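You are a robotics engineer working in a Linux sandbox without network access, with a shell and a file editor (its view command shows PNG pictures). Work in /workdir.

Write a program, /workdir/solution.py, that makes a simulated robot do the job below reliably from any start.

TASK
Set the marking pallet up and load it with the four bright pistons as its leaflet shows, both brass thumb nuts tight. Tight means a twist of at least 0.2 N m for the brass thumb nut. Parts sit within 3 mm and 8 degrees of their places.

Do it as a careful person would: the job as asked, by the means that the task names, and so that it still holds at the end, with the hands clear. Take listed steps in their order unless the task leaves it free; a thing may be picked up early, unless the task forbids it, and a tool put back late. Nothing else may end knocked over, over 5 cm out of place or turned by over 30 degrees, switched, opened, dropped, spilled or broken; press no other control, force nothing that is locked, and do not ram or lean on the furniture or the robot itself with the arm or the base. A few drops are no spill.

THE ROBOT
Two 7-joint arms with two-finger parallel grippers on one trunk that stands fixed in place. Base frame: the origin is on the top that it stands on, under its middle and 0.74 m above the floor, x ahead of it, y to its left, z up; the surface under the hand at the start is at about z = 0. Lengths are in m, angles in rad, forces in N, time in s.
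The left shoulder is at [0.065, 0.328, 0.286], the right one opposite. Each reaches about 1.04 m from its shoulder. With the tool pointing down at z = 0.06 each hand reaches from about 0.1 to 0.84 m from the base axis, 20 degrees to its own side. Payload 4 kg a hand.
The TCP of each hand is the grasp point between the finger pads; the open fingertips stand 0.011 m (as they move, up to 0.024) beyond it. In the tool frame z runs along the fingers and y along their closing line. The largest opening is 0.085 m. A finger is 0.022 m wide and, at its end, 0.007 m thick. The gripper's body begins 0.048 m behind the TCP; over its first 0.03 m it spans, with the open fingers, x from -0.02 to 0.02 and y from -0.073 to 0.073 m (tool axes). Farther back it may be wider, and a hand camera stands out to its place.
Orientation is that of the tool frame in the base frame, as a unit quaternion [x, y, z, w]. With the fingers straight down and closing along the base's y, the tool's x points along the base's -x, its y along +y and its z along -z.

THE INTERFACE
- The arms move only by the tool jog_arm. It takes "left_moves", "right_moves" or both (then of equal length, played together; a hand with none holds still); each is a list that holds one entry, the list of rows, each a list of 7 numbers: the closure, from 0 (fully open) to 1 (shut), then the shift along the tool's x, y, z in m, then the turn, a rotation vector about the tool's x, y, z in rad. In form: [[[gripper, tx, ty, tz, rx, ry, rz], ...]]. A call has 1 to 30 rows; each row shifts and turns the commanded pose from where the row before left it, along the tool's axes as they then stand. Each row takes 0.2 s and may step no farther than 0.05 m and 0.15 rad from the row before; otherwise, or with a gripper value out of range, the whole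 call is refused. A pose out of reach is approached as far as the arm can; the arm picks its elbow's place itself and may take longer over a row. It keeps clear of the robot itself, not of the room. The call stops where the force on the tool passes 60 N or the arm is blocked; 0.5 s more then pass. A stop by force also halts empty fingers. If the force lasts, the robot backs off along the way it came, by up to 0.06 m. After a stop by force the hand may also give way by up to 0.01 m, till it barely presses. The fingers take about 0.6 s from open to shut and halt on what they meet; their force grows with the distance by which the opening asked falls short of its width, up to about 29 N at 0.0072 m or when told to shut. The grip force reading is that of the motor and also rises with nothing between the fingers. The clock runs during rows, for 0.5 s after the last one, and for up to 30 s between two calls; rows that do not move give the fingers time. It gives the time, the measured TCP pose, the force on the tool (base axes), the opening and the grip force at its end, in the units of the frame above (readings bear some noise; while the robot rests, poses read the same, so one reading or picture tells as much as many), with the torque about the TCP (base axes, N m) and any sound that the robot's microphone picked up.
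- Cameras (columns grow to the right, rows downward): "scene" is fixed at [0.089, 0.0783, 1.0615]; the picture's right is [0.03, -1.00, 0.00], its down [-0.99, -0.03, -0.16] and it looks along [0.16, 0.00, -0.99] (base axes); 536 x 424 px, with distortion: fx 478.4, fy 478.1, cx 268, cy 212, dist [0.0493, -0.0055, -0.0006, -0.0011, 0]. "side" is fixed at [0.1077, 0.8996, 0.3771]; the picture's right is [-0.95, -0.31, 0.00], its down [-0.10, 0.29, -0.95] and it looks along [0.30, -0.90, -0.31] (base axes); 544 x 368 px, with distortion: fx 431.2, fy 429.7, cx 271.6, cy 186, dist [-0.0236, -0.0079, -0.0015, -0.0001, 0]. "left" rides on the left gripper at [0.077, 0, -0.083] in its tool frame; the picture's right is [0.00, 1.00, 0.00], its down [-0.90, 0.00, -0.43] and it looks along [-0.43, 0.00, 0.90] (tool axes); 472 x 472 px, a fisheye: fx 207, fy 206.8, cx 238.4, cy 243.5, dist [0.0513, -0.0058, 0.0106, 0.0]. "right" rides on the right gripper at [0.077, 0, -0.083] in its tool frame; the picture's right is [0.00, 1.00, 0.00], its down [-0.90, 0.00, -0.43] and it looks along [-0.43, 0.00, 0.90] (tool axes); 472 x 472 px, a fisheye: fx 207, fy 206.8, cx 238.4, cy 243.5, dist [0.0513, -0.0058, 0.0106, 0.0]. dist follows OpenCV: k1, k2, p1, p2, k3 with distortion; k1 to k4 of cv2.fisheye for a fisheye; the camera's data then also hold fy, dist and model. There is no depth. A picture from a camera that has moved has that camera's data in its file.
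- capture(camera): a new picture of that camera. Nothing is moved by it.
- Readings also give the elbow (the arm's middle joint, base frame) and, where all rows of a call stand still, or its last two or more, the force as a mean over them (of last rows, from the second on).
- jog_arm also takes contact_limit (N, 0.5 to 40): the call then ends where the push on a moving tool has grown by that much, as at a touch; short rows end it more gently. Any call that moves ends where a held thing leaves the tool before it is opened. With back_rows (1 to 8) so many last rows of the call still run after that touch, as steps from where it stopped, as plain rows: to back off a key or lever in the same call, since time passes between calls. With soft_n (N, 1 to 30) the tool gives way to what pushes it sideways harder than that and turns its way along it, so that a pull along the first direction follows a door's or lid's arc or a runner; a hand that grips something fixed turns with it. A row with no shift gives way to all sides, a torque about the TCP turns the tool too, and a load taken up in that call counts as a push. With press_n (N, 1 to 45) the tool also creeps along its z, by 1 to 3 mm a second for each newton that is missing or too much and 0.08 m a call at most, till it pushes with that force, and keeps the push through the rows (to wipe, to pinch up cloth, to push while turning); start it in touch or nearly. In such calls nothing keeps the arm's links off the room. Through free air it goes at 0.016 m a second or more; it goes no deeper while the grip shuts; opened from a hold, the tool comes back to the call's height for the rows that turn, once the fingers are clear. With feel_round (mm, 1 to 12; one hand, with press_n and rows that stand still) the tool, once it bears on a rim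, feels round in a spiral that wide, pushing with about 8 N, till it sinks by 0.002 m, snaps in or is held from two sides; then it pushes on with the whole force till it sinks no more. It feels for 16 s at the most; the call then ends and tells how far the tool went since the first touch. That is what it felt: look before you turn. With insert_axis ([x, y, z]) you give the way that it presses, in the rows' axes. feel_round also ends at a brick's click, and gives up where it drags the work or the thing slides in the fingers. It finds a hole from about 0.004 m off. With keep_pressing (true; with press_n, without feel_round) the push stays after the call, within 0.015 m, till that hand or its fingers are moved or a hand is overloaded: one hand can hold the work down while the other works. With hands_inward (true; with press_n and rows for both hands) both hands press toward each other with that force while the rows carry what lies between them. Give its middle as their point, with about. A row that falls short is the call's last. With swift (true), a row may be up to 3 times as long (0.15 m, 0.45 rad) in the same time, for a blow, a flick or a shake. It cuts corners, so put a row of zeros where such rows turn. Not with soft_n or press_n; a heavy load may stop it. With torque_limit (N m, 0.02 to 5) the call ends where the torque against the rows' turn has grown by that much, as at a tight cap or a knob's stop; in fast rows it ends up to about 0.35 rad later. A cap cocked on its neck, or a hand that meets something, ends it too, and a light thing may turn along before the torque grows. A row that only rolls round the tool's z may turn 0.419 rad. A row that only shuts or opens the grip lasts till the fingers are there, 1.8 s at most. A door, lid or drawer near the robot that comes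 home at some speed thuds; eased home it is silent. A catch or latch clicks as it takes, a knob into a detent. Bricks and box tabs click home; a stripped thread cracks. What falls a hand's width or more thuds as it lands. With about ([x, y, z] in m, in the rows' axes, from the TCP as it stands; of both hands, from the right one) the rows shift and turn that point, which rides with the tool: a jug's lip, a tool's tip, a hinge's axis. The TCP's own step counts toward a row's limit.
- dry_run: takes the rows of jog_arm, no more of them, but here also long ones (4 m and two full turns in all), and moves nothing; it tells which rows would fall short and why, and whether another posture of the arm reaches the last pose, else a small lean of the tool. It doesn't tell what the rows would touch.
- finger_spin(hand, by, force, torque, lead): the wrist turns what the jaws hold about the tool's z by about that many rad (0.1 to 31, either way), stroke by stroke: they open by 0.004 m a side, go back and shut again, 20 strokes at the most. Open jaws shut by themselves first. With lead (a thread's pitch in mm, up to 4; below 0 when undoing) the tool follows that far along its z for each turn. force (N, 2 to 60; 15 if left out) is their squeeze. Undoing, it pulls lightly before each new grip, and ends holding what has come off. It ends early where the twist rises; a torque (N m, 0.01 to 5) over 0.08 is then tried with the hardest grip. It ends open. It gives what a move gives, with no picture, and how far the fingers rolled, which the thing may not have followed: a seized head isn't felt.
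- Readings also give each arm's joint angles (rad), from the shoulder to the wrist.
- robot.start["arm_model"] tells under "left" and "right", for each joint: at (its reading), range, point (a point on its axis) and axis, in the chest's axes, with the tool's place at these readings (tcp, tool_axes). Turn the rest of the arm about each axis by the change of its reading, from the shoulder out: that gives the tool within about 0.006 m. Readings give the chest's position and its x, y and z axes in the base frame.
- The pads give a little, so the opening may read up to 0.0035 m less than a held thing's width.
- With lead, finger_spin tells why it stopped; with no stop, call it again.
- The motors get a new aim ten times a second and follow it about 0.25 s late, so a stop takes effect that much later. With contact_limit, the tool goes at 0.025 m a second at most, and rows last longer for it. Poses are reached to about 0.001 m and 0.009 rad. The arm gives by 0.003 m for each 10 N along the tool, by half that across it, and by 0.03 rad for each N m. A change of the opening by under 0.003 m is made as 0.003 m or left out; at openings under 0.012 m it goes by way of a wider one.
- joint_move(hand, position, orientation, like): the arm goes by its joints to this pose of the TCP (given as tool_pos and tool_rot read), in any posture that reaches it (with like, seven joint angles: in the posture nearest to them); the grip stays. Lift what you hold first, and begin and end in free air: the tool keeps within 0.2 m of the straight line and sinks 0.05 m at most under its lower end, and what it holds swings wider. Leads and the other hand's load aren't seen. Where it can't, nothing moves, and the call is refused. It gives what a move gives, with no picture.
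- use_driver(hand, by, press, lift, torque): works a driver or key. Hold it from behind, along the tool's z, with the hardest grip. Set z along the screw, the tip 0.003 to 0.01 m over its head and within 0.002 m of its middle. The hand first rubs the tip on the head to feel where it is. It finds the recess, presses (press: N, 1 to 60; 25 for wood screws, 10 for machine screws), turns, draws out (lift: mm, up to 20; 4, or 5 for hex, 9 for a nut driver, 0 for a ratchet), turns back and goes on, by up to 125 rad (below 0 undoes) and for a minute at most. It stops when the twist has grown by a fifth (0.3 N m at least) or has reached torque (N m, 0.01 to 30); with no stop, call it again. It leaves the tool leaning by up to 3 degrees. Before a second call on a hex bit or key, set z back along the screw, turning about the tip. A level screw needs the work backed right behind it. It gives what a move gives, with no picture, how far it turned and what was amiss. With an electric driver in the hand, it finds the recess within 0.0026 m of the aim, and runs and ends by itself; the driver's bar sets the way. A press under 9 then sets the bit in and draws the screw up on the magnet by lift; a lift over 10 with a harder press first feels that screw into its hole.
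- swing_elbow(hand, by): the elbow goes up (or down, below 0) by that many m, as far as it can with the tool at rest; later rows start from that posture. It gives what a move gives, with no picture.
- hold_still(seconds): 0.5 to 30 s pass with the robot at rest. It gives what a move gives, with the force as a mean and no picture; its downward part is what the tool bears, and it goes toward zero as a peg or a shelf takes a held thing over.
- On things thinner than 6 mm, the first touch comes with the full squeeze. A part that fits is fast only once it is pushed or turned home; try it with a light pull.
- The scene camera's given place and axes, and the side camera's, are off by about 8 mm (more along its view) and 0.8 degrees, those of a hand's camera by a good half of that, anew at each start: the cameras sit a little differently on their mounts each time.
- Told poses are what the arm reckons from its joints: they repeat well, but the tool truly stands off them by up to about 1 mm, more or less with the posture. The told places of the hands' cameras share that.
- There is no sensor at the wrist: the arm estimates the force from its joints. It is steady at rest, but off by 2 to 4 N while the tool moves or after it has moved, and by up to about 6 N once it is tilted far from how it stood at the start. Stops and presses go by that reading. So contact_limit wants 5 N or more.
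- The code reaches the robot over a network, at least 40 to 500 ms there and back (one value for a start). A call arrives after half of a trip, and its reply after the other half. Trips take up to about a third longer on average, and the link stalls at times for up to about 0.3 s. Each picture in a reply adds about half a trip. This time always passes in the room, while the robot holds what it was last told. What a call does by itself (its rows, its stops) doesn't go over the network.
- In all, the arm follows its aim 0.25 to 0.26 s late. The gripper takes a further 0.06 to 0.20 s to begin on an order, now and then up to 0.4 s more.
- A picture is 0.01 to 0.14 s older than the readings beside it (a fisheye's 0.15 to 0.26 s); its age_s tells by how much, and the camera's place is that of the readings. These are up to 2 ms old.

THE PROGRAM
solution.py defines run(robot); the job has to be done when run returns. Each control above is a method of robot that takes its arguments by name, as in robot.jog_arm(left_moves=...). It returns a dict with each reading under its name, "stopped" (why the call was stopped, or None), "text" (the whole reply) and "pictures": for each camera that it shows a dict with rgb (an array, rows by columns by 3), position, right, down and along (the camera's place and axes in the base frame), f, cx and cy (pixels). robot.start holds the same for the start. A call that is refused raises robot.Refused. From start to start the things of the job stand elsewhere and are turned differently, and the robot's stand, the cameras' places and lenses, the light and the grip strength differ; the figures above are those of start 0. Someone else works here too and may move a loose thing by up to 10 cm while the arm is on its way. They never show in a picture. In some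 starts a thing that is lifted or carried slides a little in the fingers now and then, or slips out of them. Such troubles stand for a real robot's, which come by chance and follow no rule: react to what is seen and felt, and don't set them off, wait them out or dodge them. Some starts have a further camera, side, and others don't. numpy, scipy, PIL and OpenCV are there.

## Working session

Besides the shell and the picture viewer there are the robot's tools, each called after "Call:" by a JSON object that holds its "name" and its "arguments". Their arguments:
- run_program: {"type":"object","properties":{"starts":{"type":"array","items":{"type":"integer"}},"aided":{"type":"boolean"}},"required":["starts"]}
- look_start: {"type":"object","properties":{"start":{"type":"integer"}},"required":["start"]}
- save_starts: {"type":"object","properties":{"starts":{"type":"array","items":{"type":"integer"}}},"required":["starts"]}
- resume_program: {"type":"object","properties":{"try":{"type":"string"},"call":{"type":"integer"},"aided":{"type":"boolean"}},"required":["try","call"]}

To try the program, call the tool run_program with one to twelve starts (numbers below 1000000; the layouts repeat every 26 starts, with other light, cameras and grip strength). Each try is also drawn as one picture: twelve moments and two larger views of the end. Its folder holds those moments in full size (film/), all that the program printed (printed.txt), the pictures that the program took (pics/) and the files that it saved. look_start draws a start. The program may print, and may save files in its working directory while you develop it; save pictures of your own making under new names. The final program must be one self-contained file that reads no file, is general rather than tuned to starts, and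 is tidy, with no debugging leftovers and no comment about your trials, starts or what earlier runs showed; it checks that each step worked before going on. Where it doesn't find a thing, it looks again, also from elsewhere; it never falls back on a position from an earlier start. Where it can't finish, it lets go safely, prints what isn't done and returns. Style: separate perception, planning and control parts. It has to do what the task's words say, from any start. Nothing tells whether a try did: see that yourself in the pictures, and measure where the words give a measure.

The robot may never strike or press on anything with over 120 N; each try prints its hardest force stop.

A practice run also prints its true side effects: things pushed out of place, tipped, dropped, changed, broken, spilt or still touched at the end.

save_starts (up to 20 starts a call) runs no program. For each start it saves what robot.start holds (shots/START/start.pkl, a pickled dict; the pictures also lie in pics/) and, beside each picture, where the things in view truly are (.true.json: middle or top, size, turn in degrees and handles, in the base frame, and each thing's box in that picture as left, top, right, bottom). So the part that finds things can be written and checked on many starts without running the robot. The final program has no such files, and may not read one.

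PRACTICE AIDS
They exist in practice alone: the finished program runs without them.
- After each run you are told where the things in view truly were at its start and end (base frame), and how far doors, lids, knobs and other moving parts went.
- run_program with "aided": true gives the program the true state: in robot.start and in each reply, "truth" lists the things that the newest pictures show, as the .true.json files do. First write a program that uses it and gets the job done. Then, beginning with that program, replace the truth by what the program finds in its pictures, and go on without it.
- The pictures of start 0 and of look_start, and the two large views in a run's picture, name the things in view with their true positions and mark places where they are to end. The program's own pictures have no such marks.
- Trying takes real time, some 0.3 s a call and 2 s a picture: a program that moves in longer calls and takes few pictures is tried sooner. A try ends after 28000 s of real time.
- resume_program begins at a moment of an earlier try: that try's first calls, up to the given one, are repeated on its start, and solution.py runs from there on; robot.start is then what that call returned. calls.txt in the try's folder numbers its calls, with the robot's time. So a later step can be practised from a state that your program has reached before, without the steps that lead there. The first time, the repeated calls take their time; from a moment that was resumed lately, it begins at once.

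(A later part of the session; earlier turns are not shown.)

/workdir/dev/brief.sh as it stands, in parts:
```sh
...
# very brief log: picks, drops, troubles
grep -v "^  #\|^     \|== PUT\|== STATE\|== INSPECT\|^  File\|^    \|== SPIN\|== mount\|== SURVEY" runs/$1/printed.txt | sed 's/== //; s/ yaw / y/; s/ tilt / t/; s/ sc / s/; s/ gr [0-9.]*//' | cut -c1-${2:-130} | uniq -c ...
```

View /workdir/runs/043_start303/film.png

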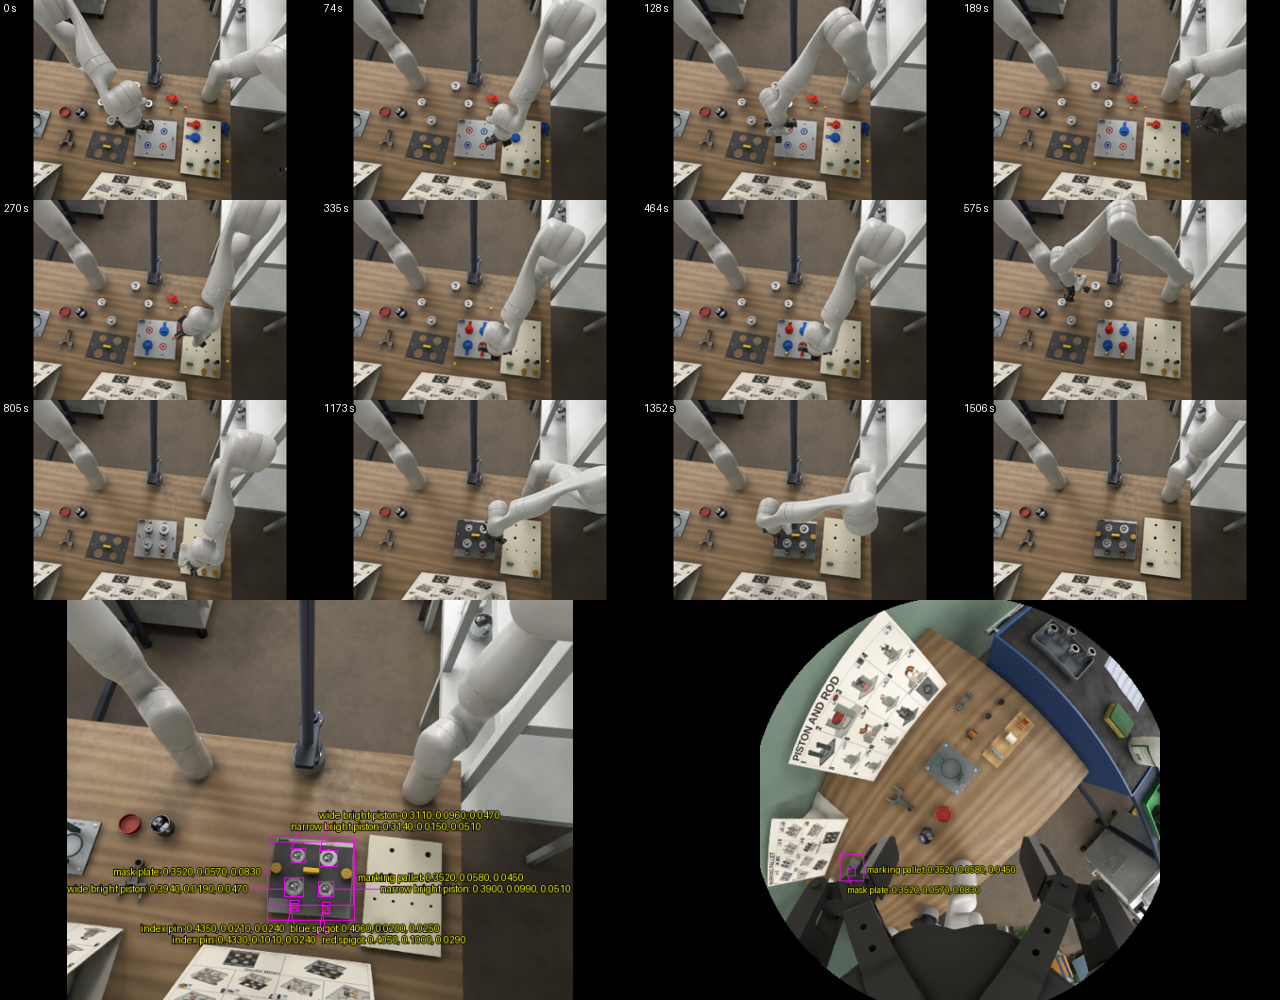

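```bash
cd /workdir; sed -n 140,200p src/58_scene.py; sed -n 365,520p src/58_scene.py
```

```text
        point, chosen = part.middle, [view]
        earlier = [v for v in self.views[part.since:] if v is not view and v.pixel_size(point) < 2.2 * MM]
        for other in sorted(earlier[-40:], key=lambda v: v.pixel_size(point)):
            if (all(unit(point - other.eye) @ unit(point - v.eye) < 0.97 for v in chosen)
                    and other.sees(point) and other.blockers.entry(other.eye, point) > 1):
                chosen.append(other)
        return chosen[1:3]

    def refine(self, part, view, known=None):
        """A part fitted to a picture, and to earlier ones as far as they agree."""
        kind, model = part.kind, part.model
        reaches = (9, 6) * (model in kind.looks[:1]) + (4, 3, 2, 1.5)
        sights = [self.sight(v, known) for v in [view] + self.witnesses(part, view)]
        frame = part.frame
        fit = fit_edges(model, frame, sights[:1], part.spread, reaches)
        if fit.supports[0] > 0.35 and len(sights) > 1:
            joint = fit_edges(model, fit.frame if part.spread is STEADY else frame, sights, part.spread, reaches)
            if joint.supports[0] > fit.supports[0] - 0.08:
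                fit = joint
        strain = 0.0
        if part.spread is STEADY:
            middle = apply(fit.frame, model.middle)
            strain = 0.3 * ramp(abs(middle[2] - part.middle[2]), 0.003, 0.007)
            fit.frame = turned(fit.frame, swing(fit.frame[:3, :3] @ frame[2, :3], Z), middle)
            fit.frame[2, 3] = frame[2, 3]
            strain += 0.3 * (not self.stands_firm(kind, fit.frame, known))
        elif fit.supports[0] > 0.35:
            fit = self.rested(model, fit, sights[:len(fit.supports)], known)
        agreeing = sum(max(0, support - 0.4) for support in fit.supports[1:])
        strain += 0.3 * wrong_end(kind, fit.frame, *sights[0])
        score = fit.supports[0] + 0.15 * agreeing + 0.03 * (part.spread is STEADY) - strain
        if kind in PISTONS:
            score = piston_score(kind, fit.frame, sights, score, self.at_a_plate(fit.frame[:3, 3]))
        if kind is SLEEVE:
            outline, _ = match_outlines(view, model, fit.frame[None], sights[0][1], self.lookalikes("dark", known))
            score *= ramp(outline[0], 0.15, 0.6)
        if tilt_of(fit.frame) > FALLEN:
            score -= 0.2 * ramp(abs(self.clearance(apply(fit.frame, model.hull), known)), 0.003, 0.01)
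        if kind in SPIGOTS:
            without_tab = model.hull[model.hull[:, 1] > -0.03]
            score -= 0.25 * ramp(self.clearance(apply(fit.frame, without_tab), known), 0.006, 0.012)
        return Part(kind, fit.frame, part.spread, score, part.since, view.pixel_size(part.middle), None, fit.counts[0])

    def orient(self, part, view, known=None):
        """Settles what a part's outline leaves open: where a piston's bore points, which end of the key is its top."""
        model, point = part.kind.model, part.middle
        if part.kind is KEY and part.fallen:
            if sum(lettering(part.frame, *self.sight(v, known)) for v in [view] + self.witnesses(part, view)) < 0:
                part.frame = turned(part.frame, turn(part.frame[:3, 1], np.pi), point)
        if part.kind in PISTONS and not part.fallen:
            views = [v for v in self.views[part.since:] if v.sees(point) and v.blockers.entry(v.eye, point) > 1]
            views.sort(key=lambda v: -norm(np.cross(unit(v.eye - point), part.frame[:3, 2])) / v.pixel_size(point))
            sights = [self.sight(v, known) for v in views[:8]]
            sights = [s for s in sights if fit_edges(model, part.frame, [s], STEADY, ()).support > 0.4]
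            angle, part.bore = bore_angle(part.kind, part.frame, sights)
            part.frame = part.frame @ flat_pose(0, 0, 0, angle * (part.bore > 0))

    def at_a_plate(self, point):
        """Whether a point lies over the loose mask plate, or over or beside a board."""
        masks, boards = joined(mask.solid for mask in self.loose(MASK)), self.boards()
        plates = masks + joined(model.solid.moved(frame).grown(0.025) for model, frame in boards)
        """Adds the missing parts that a picture shows; a bright patch that matches none is kept as a lead."""
        self.leads = [(colour, point) for colour, point in self.leads if self.solids().distance(point) > 0.015]
        for colour in dict.fromkeys(kind.model.colour for kind in STEPS if self.missing(kind)):
            dropped = colour == "silver" and any(kind in self.upset and self.missing(kind) for kind in PISTONS)
            for ray in self.unexplained(view, colour) + (self.rough_patches(view) if dropped else []):
                part = self.identify(view, ray, colour)
                if part and (self.solids() + self.stands()).distance(part.middle) > 2 * MM:
                    self.orient(part, view)
                    self.parts.append(part)
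                    self.notice_seated(part)
                elif not part and colour in BRIGHT:
                    self.leads.append((colour, view.eye + ray * (0.02 - view.eye[2]) / ray[2]))
        self.parts = [part for part in self.parts if part.trusted or self.missing(part.kind)]

    def recheck(self, part, view, enough, spared):
        """Fits a part anew; one that isn't confirmed is forgotten, or only doubted if it is to be spared."""
        seen = self.refine(part, view, part)
        if seen.score < enough:
            colour, ray = part.kind.model.colour, unit(part.middle - view.eye)
            if seen.score < SURE:
                patches = [other for other in self.unexplained(view, colour, part)
                           if norm(np.cross(other, part.middle - view.eye)) < 0.025]
                ray = max(patches, key=ray.dot, default=ray)
            seen = self.identify(view, ray, colour, part, seen) or seen
        if seen.score > LIKELY:
            self.orient(seen, view, part)
            vars(part).update(vars(seen))
            self.notice_seated(part)
        elif spared:
            part.score = SURE
        else:
            self.parts.remove(part)

    def check_seated(self, views):
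        """Forgets the seated parts that these pictures should show in their places and don't."""
        for part in [p for p in self.parts if p.goal is not None]:
            sights = [self.sight(view, part) for view in views if self.in_sight(view, part)]
            if sights:
                fits = [fit_edges(part.kind.model, shifted(part.frame, lift * MM * Z), sights, SEATED, (4, 3, 2, 1.5))
                        for lift in (0, 5, 10)]
                best = max(fits, key=lambda fit: fit.support + 0.08 * (fit is fits[0]))
                distance, _ = part.kind.mismatch(best.frame, self.pallet @ part.goal)
                if (max(best.supports) + FAINT * (part.kind in PISTONS) < LIKELY
                        or distance > 0.003 and best.support > FAIR):
                    self.parts.remove(part)

    def loaded_pallet(self):
        """The pallet and what is seated on it as one model, for the load hides many of the pallet's own edges."""
        paints, bulk = list(PALLET.paints), PALLET.bulk
        for part in [p for p in self.parts if p.goal is not None]:
            frame = inverse(self.pallet) @ part.frame
            if part.kind in PISTONS:
                bulk += part.kind.model.solid.moved(frame).grown(MM)
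            else:
                paints += [(colour, solid.moved(frame)) for colour, solid in part.kind.model.paints]
        return Model(paints, PALLET.marks, PALLET.spacing / MM, bulk)

    def fit_pallet(self, model, view, frame, reaches):
        loose = joined(part.solid for part in self.parts if part.goal is None).grown(0.5 * MM)
        return fit_edges(model, frame, [(view, view.blockers + loose)], (4, 4, 0.4, 0.1, 0.1, 2), reaches)

    def follow_pallet(self, view):
        """Fits the pallet in a new picture; small differences are mostly the arm's errors and count only in part."""
        model = self.loaded_pallet()
        fit = self.fit_pallet(model, view, self.pallet, (3, 2, 1.5, 1.5))
        if fit.counts[0] > 60 and fit.support < FAIR:
            anew = levelled(find_pallet(view).frame)
            anew = anew @ flat_pose(0, 0, 0, np.pi * (anew[:, 0] @ self.pallet[:, 0] < 0))
            fits = [self.fit_pallet(model, view, frame, (6, 4, 3, 2, 1.5)) for frame in (self.pallet, anew)]
            fit = max([fit] + [f for f in fits if f.counts[0] > 60], key=lambda f: f.support)
        if fit.counts[0] > 60 and fit.support > FAIR:
            distance, _ = gap(fit.frame, self.pallet)
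            moved = distance > 1.5 * MM and fit.support > self.fit_pallet(model, view, self.pallet, ()).support + 0.2
            self.set_pallet(between(self.pallet, fit.frame, 1.0 if moved else 0.4 * min(1, MM / distance)))

    def set_pallet(self, frame):
        frame = levelled(frame)
        for part in self.parts:
            if part.goal is not None:
                part.frame = frame @ inverse(self.pallet) @ part.frame
        self.pallet = frame

    @staticmethod
    def find_held(view, kind, tool, hold, gripped, pivot):
        """Where a held part sits in the tool's axes; it may have slid or swung between the pads since the grip."""
        sights, fits = [(view, view.blockers)], []
        axes, lean = swing(tool[:3, 2], -Z) @ tool[:3, :3], np.pi - tilt_of(tool)
        for swung in (0, -7, 7, -16, 16, -28, 28):
            guesses = [turned(gripped, turn(Y, math.radians(swung)), pivot)] if swung else [hold, gripped]
            spread = (0.35 + lean, 0.5, 1.5, 0.3, 3 if swung else 0.7, 1.5)
            for guess, slid in itertools.product(guesses, (0, 3, 6, 10)):
                fit = fit_edges(kind.model, shifted(tool @ guess, -slid * MM * Z), sights, spread, (4, 3, 2, 1.5), axes)
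                if not fits or fit.support > (0.7 if swung else FAIR):
                    doubt = 0.05 * bool(slid) + 0.04 * bool(swung) + 0.35 * gap(fit.frame, tool @ gripped)[1]
                    fits.append((fit.support - doubt, fit))
            merit, best = max(fits, key=lambda option: option[0])
            if merit > (SURE if swung else LIKELY):
                break
        return Fit(inverse(tool) @ best.frame, best.supports, best.counts)

    def find_seated(self, view, kind, frame, known=None):
        """A part at the pose in which it was put down."""
        sight, spread = self.sight(view, known), STEADY if tilt_of(frame) < 0.1 else LEANING
        fit = fit_edges(kind.model, frame, [sight], SEATED, (3, 2, 1.5))
        score = fit.support + FAINT * (kind in PISTONS) - 0.3 * wrong_end(kind, fit.frame, *sight)
        return Part(kind, fit.frame, spread, score, len(self.views), view.pixel_size(frame[:3, 3]))

    def spigot_at(self, goal):
        """The seated spigot whose tab belongs over one of the pins' places."""
        spigots = [part for part in self.parts if part.kind in SPIGOTS and part.goal is not None]
        return next((part for part in spigots if norm((part.goal - goal)[:2, 3]) < 0.05), None)

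    def tab_offset(self, goal):
        """How far the hole in a spigot's tab is from the pallet's hole under a pin's place."""
        spigot = self.spigot_at(goal)
        if spigot is None:
            return np.ones(3)
        return (apply(spigot.frame, np.array(TAB_HOLE) * MM) - apply(self.pallet, goal[:3, 3])) * [1, 1, 0]

    def follow_tab(self, view, goal):
        """Fits the turn of the spigot at a pin's place, which is free till it is pinned."""
        part = self.spigot_at(goal)
        seat, sights = self.pallet @ part.goal, [self.sight(view, part)]
        turns = pose(matrix=turn(Z, np.radians(range(-35, 36, 7))))
        guesses = [part.kind.twin(seat, part.frame, True), *(seat @ turns)]
        fits = [fit_edges(part.kind.model, guess, sights, (0.3, 0.3, 0.2, 0.1, 0.1, 4), (4, 3, 2, 1.5))
                for guess in guesses]
        best = max(fits, key=lambda fit: fit.support + 0.04 * (fit is fits[0]))
        if best.support > LIKELY:
            part.frame = best.frame
```

```bash
cd /workdir; sed -n 60,200p src/30_parts.py; sed -n 48,110p src/65_planner.py
```

```text
    frames = (flat_pose(0, 0, (low + high) / 2 * MM, math.radians(yaw))
              @ pose(matrix=turn(X, [-np.pi / 2, np.pi / 2])) @ pose(radius * MM * Z))
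    return [Grip(frame, (high - low) * MM, length * MM, height * MM, 6.0, pitches) for frame in frames]


@dataclass(eq=False)
class Kind:
    """A kind of part: how it looks and lies, where it is gripped and where it belongs."""

    name: str
    model: Model
    symmetry: int    # how many turns about its z look alike; 0 for any
    grips: list      # the usual one first
    goals: list      # its places, in the pallet's axes
    entry: float     # how far above its place it meets what takes it
    leans: tuple = ()            # the tilts at which it can lie, nearly upright
    falls: tuple = (90,)         # and fallen over
    proud: float = 0.0           # how far above its place it comes to rest when it is let down
    looks: tuple = ()            # how it looks lying and overturned, if that differs

    @property
    def width(self):
        return self.grips[0].width

    @property
    def is_round(self):
        return self.grips[0].length == 0

    @property
    def attitudes(self):
        """Its tilts, in groups within which one model shows it."""
        falls = [(tilt,) for tilt in self.falls] if self.looks else [self.falls] * bool(self.falls)
        return [(0,) + self.leans] + falls

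    def look(self, tilt):
        return (self.model, *self.looks)[round(2 * tilt / np.pi)] if self.looks else self.model

    def twin(self, frame, near, any_turn=False):
        """A pose turned about its own axis, as far as that makes no difference, to be near another."""
        yaw = yaw_of(inverse(frame) @ near)
        if self.symmetry and not any_turn:
            yaw -= wrap(yaw, 2 * np.pi / self.symmetry)
        return frame @ flat_pose(0, 0, 0, yaw)

    def mismatch(self, a, b, any_turn=False):
        """Distance and angle between two poses of this kind, but for its symmetry."""
        middle = pose(self.model.middle)
        return gap(self.twin(a, b, any_turn) @ middle, b @ middle)


PALLET_TOP, KIT_TOP = 0.018, 0.020
SEATS = {"blue": [(-40, -40), (40, 40)], "red": [(40, -40), (-40, 40)]}
PIN_HOLES = [(x, y) for y in (-82, 82) for x in (-40, 40)]
STUDS = [(-88, 0), (88, 0)]
SOCKET = (86, -84)
STUD_HEIGHT, TAB_HEIGHT, CROWN_HEIGHT, SLEEVE_HEIGHT, MASK_HEIGHT = 72, 6, 52, 52.5, 3
TAB_HOLE = (0, -42, TAB_HEIGHT - 0.2)
THREAD_PITCH, TIGHT = 1.25, 0.2
GROOVES = np.array([0.646, 0.75, 0.854])    # on a piston, as shares of its height
TIPPING = 60                                # the tilt from which a spigot still rights itself


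def places(points, height):
    """Upright poses on the pallet, each with its -y toward the pallet's nearer long side."""
    return [flat_pose(x * MM, y * MM, height * MM, np.pi if y > 0 else 0.0) for x, y in points]


def socket(x, y):
    return "shade", block((x - 15.3, x + 15.3), (y - 6.35, y + 6.35), (0, 11.7))


def kit_model():
    pegs = joined([rod(8, (0, 20), x, -74.9) for x in (24.3, 72.3)] + [rod(8, (0, 12), x, -122.5) for x in (16, 72)])
    return Model([("paper", block((-98, 98), (-145, 145), (-20, 0))), socket(-55.6, -95)], spacing=8, bulk=pegs)


def pallet_model():
    marks = [Mark(6.4, (x, y, 0)) for x, y in PIN_HOLES]
    for colour, hole in (("blue", 14.4), ("red", 11.4)):
        for x, y in SEATS[colour]:
            marks += [Mark(37.6, (x, y, 0.4), colour, spacing=3), Mark(hole, (x, y, 0), spacing=3),
                      Mark(24.1, (x, y, 0.4), colour, -1, spacing=3)]
    return Model([("grey", block((-106, 106), (-100.2, 100.2), (-0.1, 0))), socket(*SOCKET),
                  (None, joined(rod(7.8, (0, STUD_HEIGHT - 1.3), x, y) for x, y in STUDS))], marks, 4,
                 bulk=block((-106, 106), (-100.2, 100.2), (-18, -0.1)))


def spigot(colour, disc, height, step, blade, width, stub):
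    body = (rod(disc, (0, height - 0.2)) + rod(step, (height - 0.2, height + 4.8))
            + block((-blade / 2, blade / 2), (-width / 2, width / 2), (height + 4.8, height + 17.9))
            + block((-8.75, 8.75), (-50.8, -15), (0, TAB_HEIGHT - 0.2)))
    model = Model([(colour, body), (None, rod(stub, (-10, 0)))], [Mark(6.4, TAB_HOLE, None)])
    grips = by_handle(width + 0.3, blade, height + 6.8, height + 17)
    for yaw in (45, 90, 135):
        grips += by_ends(0, height + 4.8, 16, 6, yaw, step / 2 - 3, (0, 22))
    for yaw in (45, 68, 90, 112, 135):
        grips += by_sides(disc, 0, 0, height, yaw, cost=6.0, pitches=(72, 90, 110, 122, 135, 155, 180))
    return Kind(colour + " spigot", model, 1, grips, places(SEATS[colour], 0), 0.010,
                leans=(13, 24, 35), falls=(TIPPING, 100, 160, 180))


def piston(name, colour, diameter, height):
    """Standing, its side mirrors the bench and only its upper end is silver; lying, all of it is."""
    scale, body = diameter / 52, rod(diameter - 0.55, (0, height - 0.1))
    crown, skirt = (rod(diameter - 0.55, (low, low + 0.1)) for low in (height - 0.1, -0.1))
    bowl, hollow = Mark(27.5 * scale, (0, 0, height), None), Mark(diameter - 6, (0, 0, -0.1), normal=-Z, spacing=4)
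    bores = [Mark(14 * scale, (0, side * 24 * scale, 19.5 * scale), normal=side * Y) for side in (-1, 1)]
    model = Model([("silver", crown), (None, body)], [bowl] + bores)
    looks = Model([("silver", body)], [bowl]), Model([("silver", skirt), (None, body)], [hollow])
    grips = (by_sides(diameter, 0, height - 17, height - 1) + by_sides(diameter, 0, 1, height - 17, cost=3.0)
             + by_ends(0, height, 20, 26))
    return Kind(name + " piston", model, 2, grips, places(SEATS[colour], CROWN_HEIGHT - height), 0.018,
                falls=(90, 180), looks=looks)


def mask_plate():
    holes = [(44, SEATS["blue"]), (36, SEATS["red"]), (9, STUDS)]
    marks = [Mark(size, (x, y, MASK_HEIGHT), "slate", -1, spacing=3) for size, spots in holes for x, y in spots]
    model = Model([("yellow", block((-20, 20), (-5.8, 5.8), (MASK_HEIGHT, 25))),
                   ("slate", block((-102, 102), (-72, 72), (0, MASK_HEIGHT)))], marks, 3)
    return Kind("mask plate", model, 2, by_handle(12, 40, 7, 24), places([(0, 0)], SLEEVE_HEIGHT),
                (STUD_HEIGHT - SLEEVE_HEIGHT) * MM, leans=(8, 18), falls=())


PALLET, KIT = pallet_model(), kit_model()
LEAFLET_SLOPE = pose(4.5 * MM * Z, turn(Y, math.radians(30)))
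LEAFLET = Model([("paper", block((0, 3), (-210, 210), (0, 312)).moved(LEAFLET_SLOPE))], spacing=10)
LEAFLET_STAND = block((-2, 160), (-215, 215), (-3, 315)).moved(LEAFLET_SLOPE)

BLUE_SPIGOT = spigot("blue", 52.9, 6, 44.3, 30, 14.5, 14)
RED_SPIGOT = spigot("red", 44.7, 13, 37.4, 24.7, 12.1, 11)
PIN = Kind("index pin", Model([("yellow", rod(13.7, (0.2, 15.8))),
                               (None, rod(5.6, (-15, 0.2)) + rod(3, (-16, -15)))], spacing=1.0),
           0, by_sides(14, 0, 4, 15.5) + by_ends(-16, 16, 6, 8), places(PIN_HOLES, TAB_HEIGHT), 0.016,
           falls=(70, 90, 180))
WIDE_PISTON = piston("wide", "blue", 52, 46)
NARROW_PISTON = piston("narrow", "red", 44, 39)
KEY = Kind("key", Model([("green", block((-11.7, 11.7), (-3, 3), (0, 39.5)))]),
           2, by_handle(6, 23.4, 22, 37) + by_sides(23.4, 6, 1, 22, 90, cost=6.0) + by_ends(0, 39.5, 20, 6),
           places([SOCKET], 0), 0.012)
SLEEVE = Kind("spacer sleeve",
            grasps = sorted(pad_fits(grip, pitch), key=lambda grasp: grasp.cost)
            if grasps:
                room = own.hand_room(np.array([grasp.tool for grasp in grasps]), hand_balls(grip.width + PLAY, 0))
                found.append(list(itertools.compress(grasps, room > LEAST_ROOM)))
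    return [grasps for grasps in found if grasps]


def approaches(part, grip):
    """Turns of a grasp about the part's axis, skews that the fingers take out as they shut, and costs."""
    kind, frame = part.kind, part.frame
    yaws, rolls = YAWS if kind.is_round else YAWS[::12], [0.0]
    if kind.is_round and 0.2 < tilt_of(frame) < 2.9:
        yaws = yaws + math.atan2(frame[2, 1], frame[2, 0])
    elif not kind.symmetry:
        yaws = yaws - yaw_of(frame)
    elif kind in SPIGOTS and grip is kind.grips[0] and apply(frame, kind.model.hull)[:, 2].min() < 5 * MM:
        rolls = np.radians([0, -7, 7, -14, 14])
    yaws, rolls = (v.ravel() for v in np.meshgrid(yaws, rolls))
    bore_hidden = np.abs(np.cos(yaws)) * (kind in PISTONS and not part.fallen)
    return (pose(matrix=turn(Z, yaws)), pose(grip.centre) @ pose(matrix=turn(X, rolls)) @ pose(-grip.centre),
            1.5 * bore_hidden + 50 * rolls ** 2)


def reachable_grasps(part):
    """For each grip and pitch, some unlike grasps that come from above and stay over what the part rests on."""
    floor, found = max(apply(part.frame, part.kind.model.hull)[:, 2].min() - 2 * MM, LEAST_ROOM), []
    for grasps in grasps_of(part.kind):
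        spins, skews, _ = approaches(part, grasps[0].grip)
        tools = part.frame @ skews @ spins @ np.array([grasp.tool for grasp in grasps])[:, None]
        body = hand_balls(grasps[0].grip.width + PLAY, 0)
        tips = apply(tools, body[body[:, 3] == 0, :3])[..., 2].min(axis=-1)
        chosen = []
        for grasp in itertools.compress(grasps, ((tips > floor) & (tilt_of(tools) > LEVELLEST)).any(axis=1)):
            if all(norm((grasp.tool - other.tool)[:3, 3]) > 2.4 * MM for other in chosen):
                chosen.append(grasp)
        found.append(chosen)
    return found


def squared(grip, hold):
    """How a part sits in the tool's axes once the pads have turned and centred it."""
    across = grip.frame[:3, 1] * (hold[1, :3] @ grip.frame[:3, 1]) if grip.length else hold[1, :3] * [1, 1, 0]
    centre = apply(hold, grip.centre)
    return shifted(turned(hold, swing(hold[:3, :3] @ unit(across), Y), centre), -centre[1] * Y)


def aversion(tools, shunned):
    """The cost of poses that are much like some that did not work."""
    costs = np.zeros(len(tools))
    for tool in shunned:
        alike = np.sum(tools[:, :3, :3] * tool[:3, :3], axis=(1, 2)) > 1 + 2 * math.cos(0.4)
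        costs += 5.0 * (alike & (norm(tools[:, :3, 3] - tool[:3, 3]) < 0.02))
    return costs


def shallowness(part, grip, tools):
    """The cost of pads that hardly reach below the middle of a round part that lies on its side."""
    if grip.length or abs(part.frame[2, 2]) > 0.7:
        return 0.0
    corners = apply(tools, [(side * PAD_WIDTH / 2, 0, fingertip(grip.width)) for side in (-1, 1)])
    return 8 * ramp(apply(part.frame, grip.centre)[2] - corners[..., 2].min(axis=-1), 0.003, 0.0005)
```

```bash
cd /workdir; for s in 220 210 226 217; do echo "=== $s"; awk '/== PICK (wide|narrow)/{p=1} /== PICK key/{p=0} p' runs/042_start$s/printed.txt | grep "PICK\|focus\|held\|seated\|PUT" | sed 's/ tilt [0-9.]*//; s/ gr [0-9.]*//; s/ vs goal.*//; s/ piston//' | cut -c1-120; done; cat dev/why.py | head -40
```

```text
=== 220
== PICK wide (145.3 155.1 -0.0) yaw 25.7 sc 1.10 S bore 1.9 left cost 1.0 pitch 15 grip 0 goal 2.4s
     focus wide (145.3 154.6 -0.0) yaw 23.6 sc 1.07 S bore 1.5 d [-0.2 -0.4  0. ] r [ 0.  -0.  -2.1]
     focus wide (144.6 156.1 -0.0) yaw 23.4 sc 0.89 S bore 2.8 d [-0.1  1.6 -0. ] r [ 0.  -0.  -0.2]
== PUT (343.8 262.3 24.0) yaw 87.3 cost 0.5
     held sup 0.84 n 267 shift [-0.1  0.4  0.1] rot [ 0.2  0.  -0.1]
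     held sup 0.85 n 268 shift [0.1 0.3 0.1] rot [-0.1 -0.1  0.1]
     seated wide (343.5 262.3 23.8) yaw 87.3 sc 0.93 S bore 0.0 vs release d [-0.   0.1 -0.2] r [ 0.1 -0.1 -0. ]
== PICK wide (220.7 25.0 -0.0) yaw 24.0 sc 1.06 S bore 2.1 left cost 1.1 pitch 15 grip 0 goal 1.8s
     focus wide (220.9 25.7 -0.0) yaw 23.1 sc 1.12 S bore 3.6 d [0.5 0.6 0. ] r [-0.  -0.  -0.9]
     focus wide (221.2 26.1 -0.0) yaw 23.1 sc 0.90 S bore 3.5 d [ 0.4  0.2 -0. ] r [-0. -0. -0.]
== PUT (267.5 346.0 24.0) yaw 87.3 cost 0.7
     held sup 0.67 n 259 shift [0.4 0.1 0.3] rot [-0.   0.1 -0. ]
     held sup 0.74 n 259 shift [ 0.4 -0.1 -0.5] rot [-0.1 -0.1 -0. ]
     seated wide (266.6 345.7 24.5) yaw 87.2 sc 0.83 S bore 0.0 vs release d [-0.6  1.1  0.5] r [-0.1  0.1 -0. ]
== PICK narrow (236.6 130.8 -0.0) yaw 5.9 sc 1.05 S bore 6.1 left cost 0.5 pitch 8 grip 0 goal 1.2s
     focus narrow (236.7 131.0 -0.0) yaw 6.5 sc 1.08 S bore 7.4 d [ 0.1  0.2 -0. ] r [ 0.  -0.   0.7]
     focus narrow (236.8 130.9 -0.0) yaw 7.6 sc 0.99 S bore 6.1 d [ 0.1 -0.1 -0. ] r [ 0.  -0.   1.1]
== PUT (347.6 342.5 31.0) yaw 87.3 cost 0.3
     held sup 0.80 n 222 shift [ 1.3 -0.1 -0.1] rot [-0.1 -0.1 -0. ]
     held sup 0.85 n 222 shift [-0.   0.1 -0.2] rot [ 0.1 -0.1  0. ]
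     seated narrow (347.7 342.0 31.0) yaw 87.3 sc 0.95 S bore 0.0 vs release d [-0.5  0.2  0. ] r [-0.5 -0.1 -0. ]
== PICK narrow (135.9 58.0 -0.0) yaw -7.9 sc 1.03 S bore 2.3 left cost 1.6 pitch 8 grip 0 goal 3.6s
     focus narrow (135.2 57.9 -0.0) yaw -10.2 sc 1.08 S bore 4.3 d [-0.7 -0.3 -0. ] r [-0.  -0.  -2.3]
     focus narrow (135.2 57.9 -0.0) yaw -9.0 sc 0.99 S bore 5.4 d [0.1 0.  0. ] r [-0.  -0.   1.1]
== PUT (264.1 266.3 31.0) yaw 87.3 cost 1.0
     held sup 0.89 n 225 shift [-1.6  0.7  0.3] rot [-0.  -0.3  0. ]
     held sup 0.92 n 225 shift [0.  0.1 0.2] rot [ 0.1  0.1 -0. ]
     seated narrow (264.5 266.4 31.1) yaw 87.3 sc 0.92 S bore 0.0 vs release d [ 0.3 -0.8  0.1] r [-0.1 -0.3 -0. ]
=== 210
== PICK wide (34.1 438.9 -0.0) yaw -82.0 sc 0.92 S bore 3.6 left cost 3.6 pitch 30 grip 0 goal 7.7s
     focus wide (34.3 438.9 -0.0) yaw -83.7 sc 0.96 S bore 7.8 d [ 0.   0.2 -0. ] r [ 0.   0.  -1.7]
     focus wide (34.3 439.0 -0.0) yaw -81.5 sc 0.76 S bore 9.3 d [-0.1  0.1 -0. ] r [ 0.  -0.   2.1]
== PUT (332.5 548.0 24.0) yaw 0.7 cost 0.9
     held sup 0.73 n 226 shift [ 0.2 -0.3 -0.5] rot [ 0.1  0.5 -0.1]
     held sup 0.74 n 228 shift [ 0.  -0.1 -0.4] rot [-0.1 -0.1  0.1]
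     seated wide (333.5 548.6 24.3) yaw 0.7 sc 1.04 S bore 0.0 vs release d [0.8 0.1 0.3] r [ 0.1 -0.5 -0.1]
     focus wide (254.4 204.6 -0.0) yaw 59.1 sc 1.02 S bore 3.8 d [ 1.7  1.  -0. ] r [ 0.  -0.   1.1]
== PICK wide (254.4 204.6 -0.0) yaw 59.1 sc 1.02 S bore 3.8 left cost 1.1 pitch 15 grip 0 goal 2.3s
     focus wide (254.3 204.2 -0.0) yaw 57.8 sc 0.94 S bore 5.0 d [-0.4 -0.1  0. ] r [-0.  -0.  -1.2]
     focus wide (254.2 204.1 -0.0) yaw 57.6 sc 0.93 S bore 7.2 d [-0.1  0.  -0. ] r [-0.  -0.  -0.3]
== PUT (253.8 467.6 24.0) yaw -179.3 cost 0.7
     held sup 0.84 n 264 shift [-0.7 -0.4  0.1] rot [ 0.1 -0.1 -0. ]
     held sup 0.86 n 264 shift [0.3 0.2 0.2] rot [ 0.  0. -0.]
     seated wide (254.8 467.1 24.3) yaw -179.3 sc 0.89 S bore 0.0 vs release d [-0.8  0.3  0.3] r [ 0.1  0.2 -0. ]
     focus narrow (214.2 330.3 -0.0) yaw 52.0 sc 0.96 S bore 6.0 d [-0.   1.7 -0. ] r [-0.  0. 52.]
== PICK narrow (214.2 330.3 -0.0) yaw 52.0 sc 0.96 S bore 6.0 left cost 1.8 pitch 22 grip 0 goal 3.2s
     focus narrow (214.3 329.1 -0.0) yaw 52.9 sc 1.04 S bore 8.2 d [-0.9 -0.8  0. ] r [-0.   0.   0.9]
     focus narrow (214.1 329.4 -0.0) yaw 53.2 sc 0.96 S bore 8.7 d [ 0.1  0.3 -0. ] r [-0.   0.   0.3]
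== PUT (333.8 468.0 31.0) yaw -179.3 cost 0.7
     held sup 0.83 n 209 shift [-1.6 -0.1 -0.5] rot [-0.1  0.1  0. ]
     held sup 0.89 n 207 shift [-0.1  0.1  0.4] rot [ 0.2 -0.4 -0. ]
     seated narrow (333.9 468.9 31.2) yaw -179.3 sc 0.91 S bore 0.0 vs release d [ 0.1 -1.   0.2] r [ 0.1 -0.1 -0. ]
     focus narrow (59.3 211.3 0.0) yaw 55.4 sc 1.04 S bore 3.4 d [0.4 0.1 0. ] r [-0.   0.  55.5]
== PICK narrow (59.3 211.3 0.0) yaw 55.4 sc 1.04 S bore 3.4 left cost 3.0 pitch 30 grip 0 goal 4.8s
     focus narrow (58.9 210.5 0.0) yaw 57.4 sc 0.93 S bore 5.4 d [-0.9 -0.2 -0. ] r [0. 0. 2.]
     focus narrow (59.0 210.8 0.0) yaw 57.4 sc 0.91 S bore 8.0 d [0.3 0.1 0. ] r [ 0.  0. -0.]
== PUT (253.0 547.1 31.0) yaw -179.3 cost 1.4
     held sup 0.93 n 190 shift [-0.6 -0.1 -0.5] rot [-0.1  0.4  0.1]
     held sup 0.91 n 191 shift [-0.2 -0.1 -0. ] rot [-0.   0.1  0. ]
     seated narrow (252.8 546.1 31.2) yaw -179.3 sc 1.01 S bore 0.0 vs release d [0.4 1.1 0.2] r [ 0.1 -0.1 -0. ]
=== 226
== PICK wide (269.2 -126.1 -0.0) yaw -32.2 sc 1.03 S bore 5.5 left cost 0.4 pitch 8 grip 0 goal 1.2s
     focus wide (269.1 -125.8 -0.0) yaw -32.2 sc 1.03 S bore 5.4 d [-0.3  0.2 -0. ] r [ 0.  0. -0.]
     focus wide (269.1 -126.1 -0.0) yaw -32.2 sc 0.96 S bore 5.8 d [ 0.1 -0.3  0. ] r [0. 0. 0.]
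== PUT (384.9 19.9 24.0) yaw -90.2 cost 0.2
     held sup 0.85 n 260 shift [-0.6 -0.4  0.6] rot [ 0.3 -0.  -0.1]
     held sup 0.78 n 259 shift [ 0.3  0.1 -0.7] rot [-0.1  0.2  0. ]
     seated wide (384.0 19.5 23.5) yaw -90.1 sc 0.85 S bore 0.0 vs release d [ 0.5 -1.  -0.5] r [-0.3 -0.   0. ]
     focus wide (35.9 -165.1 -0.0) yaw 12.3 sc 1.00 S bore 1.4 d [0.1 0.2 0. ] r [ 0.  -0.  -5.8]
== PICK wide (35.9 -165.1 -0.0) yaw 12.3 sc 1.00 S bore 1.4 left cost 0.4 pitch 8 grip 0 goal 0.6s
     focus wide (35.9 -165.3 -0.0) yaw 12.1 sc 1.02 S bore 1.2 d [ 0.  -0.2 -0. ] r [ 0.   0.  -0.2]
     focus wide (36.0 -165.5 -0.0) yaw 12.1 sc 1.02 S bore 1.1 d [ 0.  -0.2  0. ] r [ 0.  0. -0.]
== PUT (305.1 100.2 24.0) yaw 89.8 cost 0.4
     held sup 0.76 n 260 shift [ 0.8 -0.3  0.2] rot [ 0.3 -0.3  0.1]
     held sup 0.72 n 264 shift [-0.5 -0.3  0. ] rot [ 0.2 -0.1  0. ]
     seated wide (304.7 99.3 23.8) yaw 89.9 sc 0.76 S bore 0.0 vs release d [-1.1  0.3 -0.2] r [ 0.2 -0.4  0.1]
== PICK narrow (144.5 -47.4 -0.0) yaw -77.4 sc 1.09 S bore 8.0 left cost 0.4 pitch 8 grip 0 goal 1.0s
     focus narrow (144.5 -47.5 -0.0) yaw -77.4 sc 0.96 S bore 8.0 d [ 0.2 -0.   0. ] r [-0.  0. -0.]
     focus narrow (144.5 -47.6 -0.0) yaw -77.2 sc 1.04 S bore 7.8 d [0. 0. 0.] r [-0.   0.   0.2]
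== PUT (304.8 20.2 31.0) yaw -90.2 cost 0.2
     held sup 0.59 n 230 shift [ 0.1  0.4 -0.3] rot [-0.3 -0.2 -0. ]
     held sup 0.69 n 224 shift [ 0.6 -0.5 -0.2] rot [ 0.1 -0.2  0. ]
     seated narrow (305.0 19.7 30.7) yaw -90.2 sc 0.73 S bore 0.0 vs release d [ 0.3 -0.  -0.3] r [-0.2 -0.2 -0. ]
== PICK narrow (488.5 -17.8 -0.0) yaw -6.6 sc 0.98 S bore 7.5 left cost 0.3 pitch 8 grip 0 goal 0.5s
     focus narrow (488.5 -17.8 -0.0) yaw -6.1 sc 1.07 S bore 7.7 d [ 0.  0. -0.] r [ 0.  -0.   0.5]
     focus narrow (488.5 -17.8 -0.0) yaw -7.1 sc 0.93 S bore 9.6 d [-0. -0.  0.] r [ 0. -0. -1.]
== PUT (385.2 99.9 31.0) yaw -90.1 cost 0.2
     held sup 0.83 n 226 shift [-0.2 -0.5  0.1] rot [ 0.2  0.1 -0. ]
     held sup 0.75 n 226 shift [-0.2  0.1 -0.1] rot [-0. -0.  0.]
     seated narrow (385.2 99.9 31.1) yaw -90.1 sc 0.77 S bore 0.0 vs release d [-0.   0.   0.1] r [-0.1  0.2  0. ]
=== 217
== PICK wide (57.8 487.5 0.0) yaw 77.9 sc 1.03 S bore 1.4 left cost 2.7 pitch 30 grip 0 goal 8.0s
     focus wide (57.6 487.3 0.0) yaw 77.7 sc 1.08 S bore 3.6 d [-0.2  0.2 -0. ] r [ 0.   0.  -0.2]
     focus wide (57.5 488.0 0.0) yaw 78.0 sc 0.80 S bore 5.6 d [0.6 0.3 0. ] r [0.  0.  0.3]
== PUT (291.7 599.6 24.0) yaw -3.4 cost 1.2
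     held sup 0.81 n 207 shift [-0.  -0.3  0.1] rot [-0.1  0.1  0.1]
     held sup 0.77 n 206 shift [ 0.3 -0.1 -0.1] rot [-0.1  0.1  0. ]
     seated wide (291.4 599.5 24.0) yaw -3.4 sc 0.99 S bore 0.0 vs release d [-0.4 -0.1  0. ] r [ 0.  -0.2 -0. ]
== PICK wide (160.2 302.8 -0.0) yaw -6.0 sc 0.89 S bore 1.0 left cost 3.7 pitch 30 grip 0 goal 5.2s
     focus wide (160.3 303.2 -0.0) yaw -6.0 sc 1.04 S bore 4.6 d [ 0.   0.4 -0. ] r [-0.   0.  -0.1]
     focus wide (160.1 302.6 -0.0) yaw -4.3 sc 0.79 S bore 6.3 d [-0.2 -0.6  0. ] r [-0.   0.   1.7]
== PUT (207.3 524.3 24.0) yaw -3.3 cost 1.0
     held sup 0.82 n 204 shift [ 0.1 -0.3  0.2] rot [-0.2  0.4  0.1]
     held sup 0.81 n 204 shift [-0.1 -0.   0.1] rot [ 0.1  0.1 -0.1]
     seated wide (207.0 524.8 23.6) yaw -3.4 sc 1.01 S bore 0.0 vs release d [-0.1  0.5 -0.4] r [ 0.3  0.1 -0. ]
== PICK narrow (269.4 331.6 -0.0) yaw -15.9 sc 1.12 S bore 4.8 left cost 1.3 pitch 15 grip 0 goal 3.2s
     focus narrow (269.4 331.5 -0.0) yaw -17.0 sc 1.04 S bore 5.9 d [ 0.  -0.1 -0. ] r [ 0. -0. -1.]
     focus narrow (269.5 331.4 -0.0) yaw -17.0 sc 0.88 S bore 5.0 d [ 0.1 -0.  -0. ] r [ 0. -0.  0.]
== PUT (287.0 519.6 31.0) yaw -3.3 cost 0.4
     held sup 0.76 n 217 shift [ 0.2 -0.1 -0.8] rot [ 0.  -0.3  0. ]
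     held sup 0.77 n 219 shift [ 0.1 -0.2  0.3] rot [-0.  -0.1 -0. ]
     seated narrow (286.9 519.0 31.6) yaw -3.4 sc 0.84 S bore 0.0 vs release d [-0.2 -0.7  0.6] r [-0.   0.4 -0. ]
== PICK narrow (465.5 507.7 -0.0) yaw -53.0 sc 1.09 S bore 1.1 left cost 0.4 pitch 8 grip 0 goal 0.5s
     focus narrow (465.7 507.4 -0.0) yaw -52.5 sc 1.04 S bore 0.7 d [ 0.3 -0.1 -0. ] r [ 0.  -0.   0.5]
     focus narrow (465.8 507.2 -0.0) yaw -52.2 sc 1.03 S bore 1.6 d [ 0.2 -0.  -0. ] r [ 0.  -0.   0.3]
== PUT (211.9 604.1 31.0) yaw 176.7 cost 0.3
     held sup 0.84 n 223 shift [ 0.7 -0.5  0.5] rot [ 0.1  0.1 -0. ]
     held sup 0.80 n 220 shift [ 0.1  0.2 -0. ] rot [ 0. -0. -0.]
     seated narrow (212.2 605.1 30.9) yaw 176.7 sc 0.91 S bore 0.0 vs release d [-0.3 -0.5 -0.1] r [-0.   0.1  0. ]
"""state_fake(run, n) -> sc, scout, h from a saved state, for offline planning"""
import sys; ARGV=sys.argv[1:]; sys.argv=sys.argv[:1]
exec(open('/workdir/dev/cover.py').read())
def state_fake(name,n):
    f=[f for f in sorted(glob.glob('/workdir/runs/%s/state_*.pkl'%name),key=lambda f:int(f.split('_')[-1][:-4])) if int(f.split('_')[-1][:-4])<=n][-1]; st=pickle.load(open(f,'rb')); sc=Scene()
    vars(sc).update(st['scene']); sc.clutter=Solid(**st['clutter']); vars(sc.ground).update(st['ground']); sc.ground.filled=sc.ground.filled.astype(int)
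    for k,F,steady,score,grain,g,*_ in st['parts']: sc.parts.append(Part(STEPS[k],F,STEADY if steady else LEANING,score,0,grain,STEPS[k].goals[g[0]] if g else None))
    scout=Scout.__new__(Scout); R=R0(0); R.start={**R.start,**st['start']}; scout.rig=Rig(R); scout.scene=sc; scout.look_at=lambda *a,**k:None
    for a in scout.rig.arms:
        vars(a).update(st['arms'][a.side]); a.posture=a.rest
        if a.side==st['arm']: scout.arm=a
    return sc,scout,Handler(scout)
def explain(sc,scout,h,p):
    G=reachable_grasps(p); k=p.kind; out={}
    for arm in scout.rig.arms:
      pl=scout.planner(arm,p)
      for gs in G:
        for g in gs:
            spins,skews,_=approaches(p,g.grip); tools=p.frame@skews@spins@g.tool; ok=tilt_of(tools)>LEVELLEST
            room=pl.space.hand_room(tools,hand_balls(g.grip.width+PLAY,0))
            c,_=pl.stations(g.grip.width,tools,tools@pose(-HOVER*Z),shifted(tools,.03*Z))
            key=(arm.side[0],k.grips.index(g.grip)); old=out.get(key,(-1,np.inf)); out[key]=(max(old[0],room[ok].max(initial=-1)),min(old[1],c.min()))
    print('  ',' '.join('%s%d:room %.1f cost %.1f |'%(*k,v[0]*1e3,v[1]) for k,v in out.items()))
    print('   spots',[(s*1e3).round()[:2] for s in spare_spots(sc,p,[a.chain for a in scout.rig.arms],scout.rig.stand)],'targets',len(h.place_targets(p)))
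```

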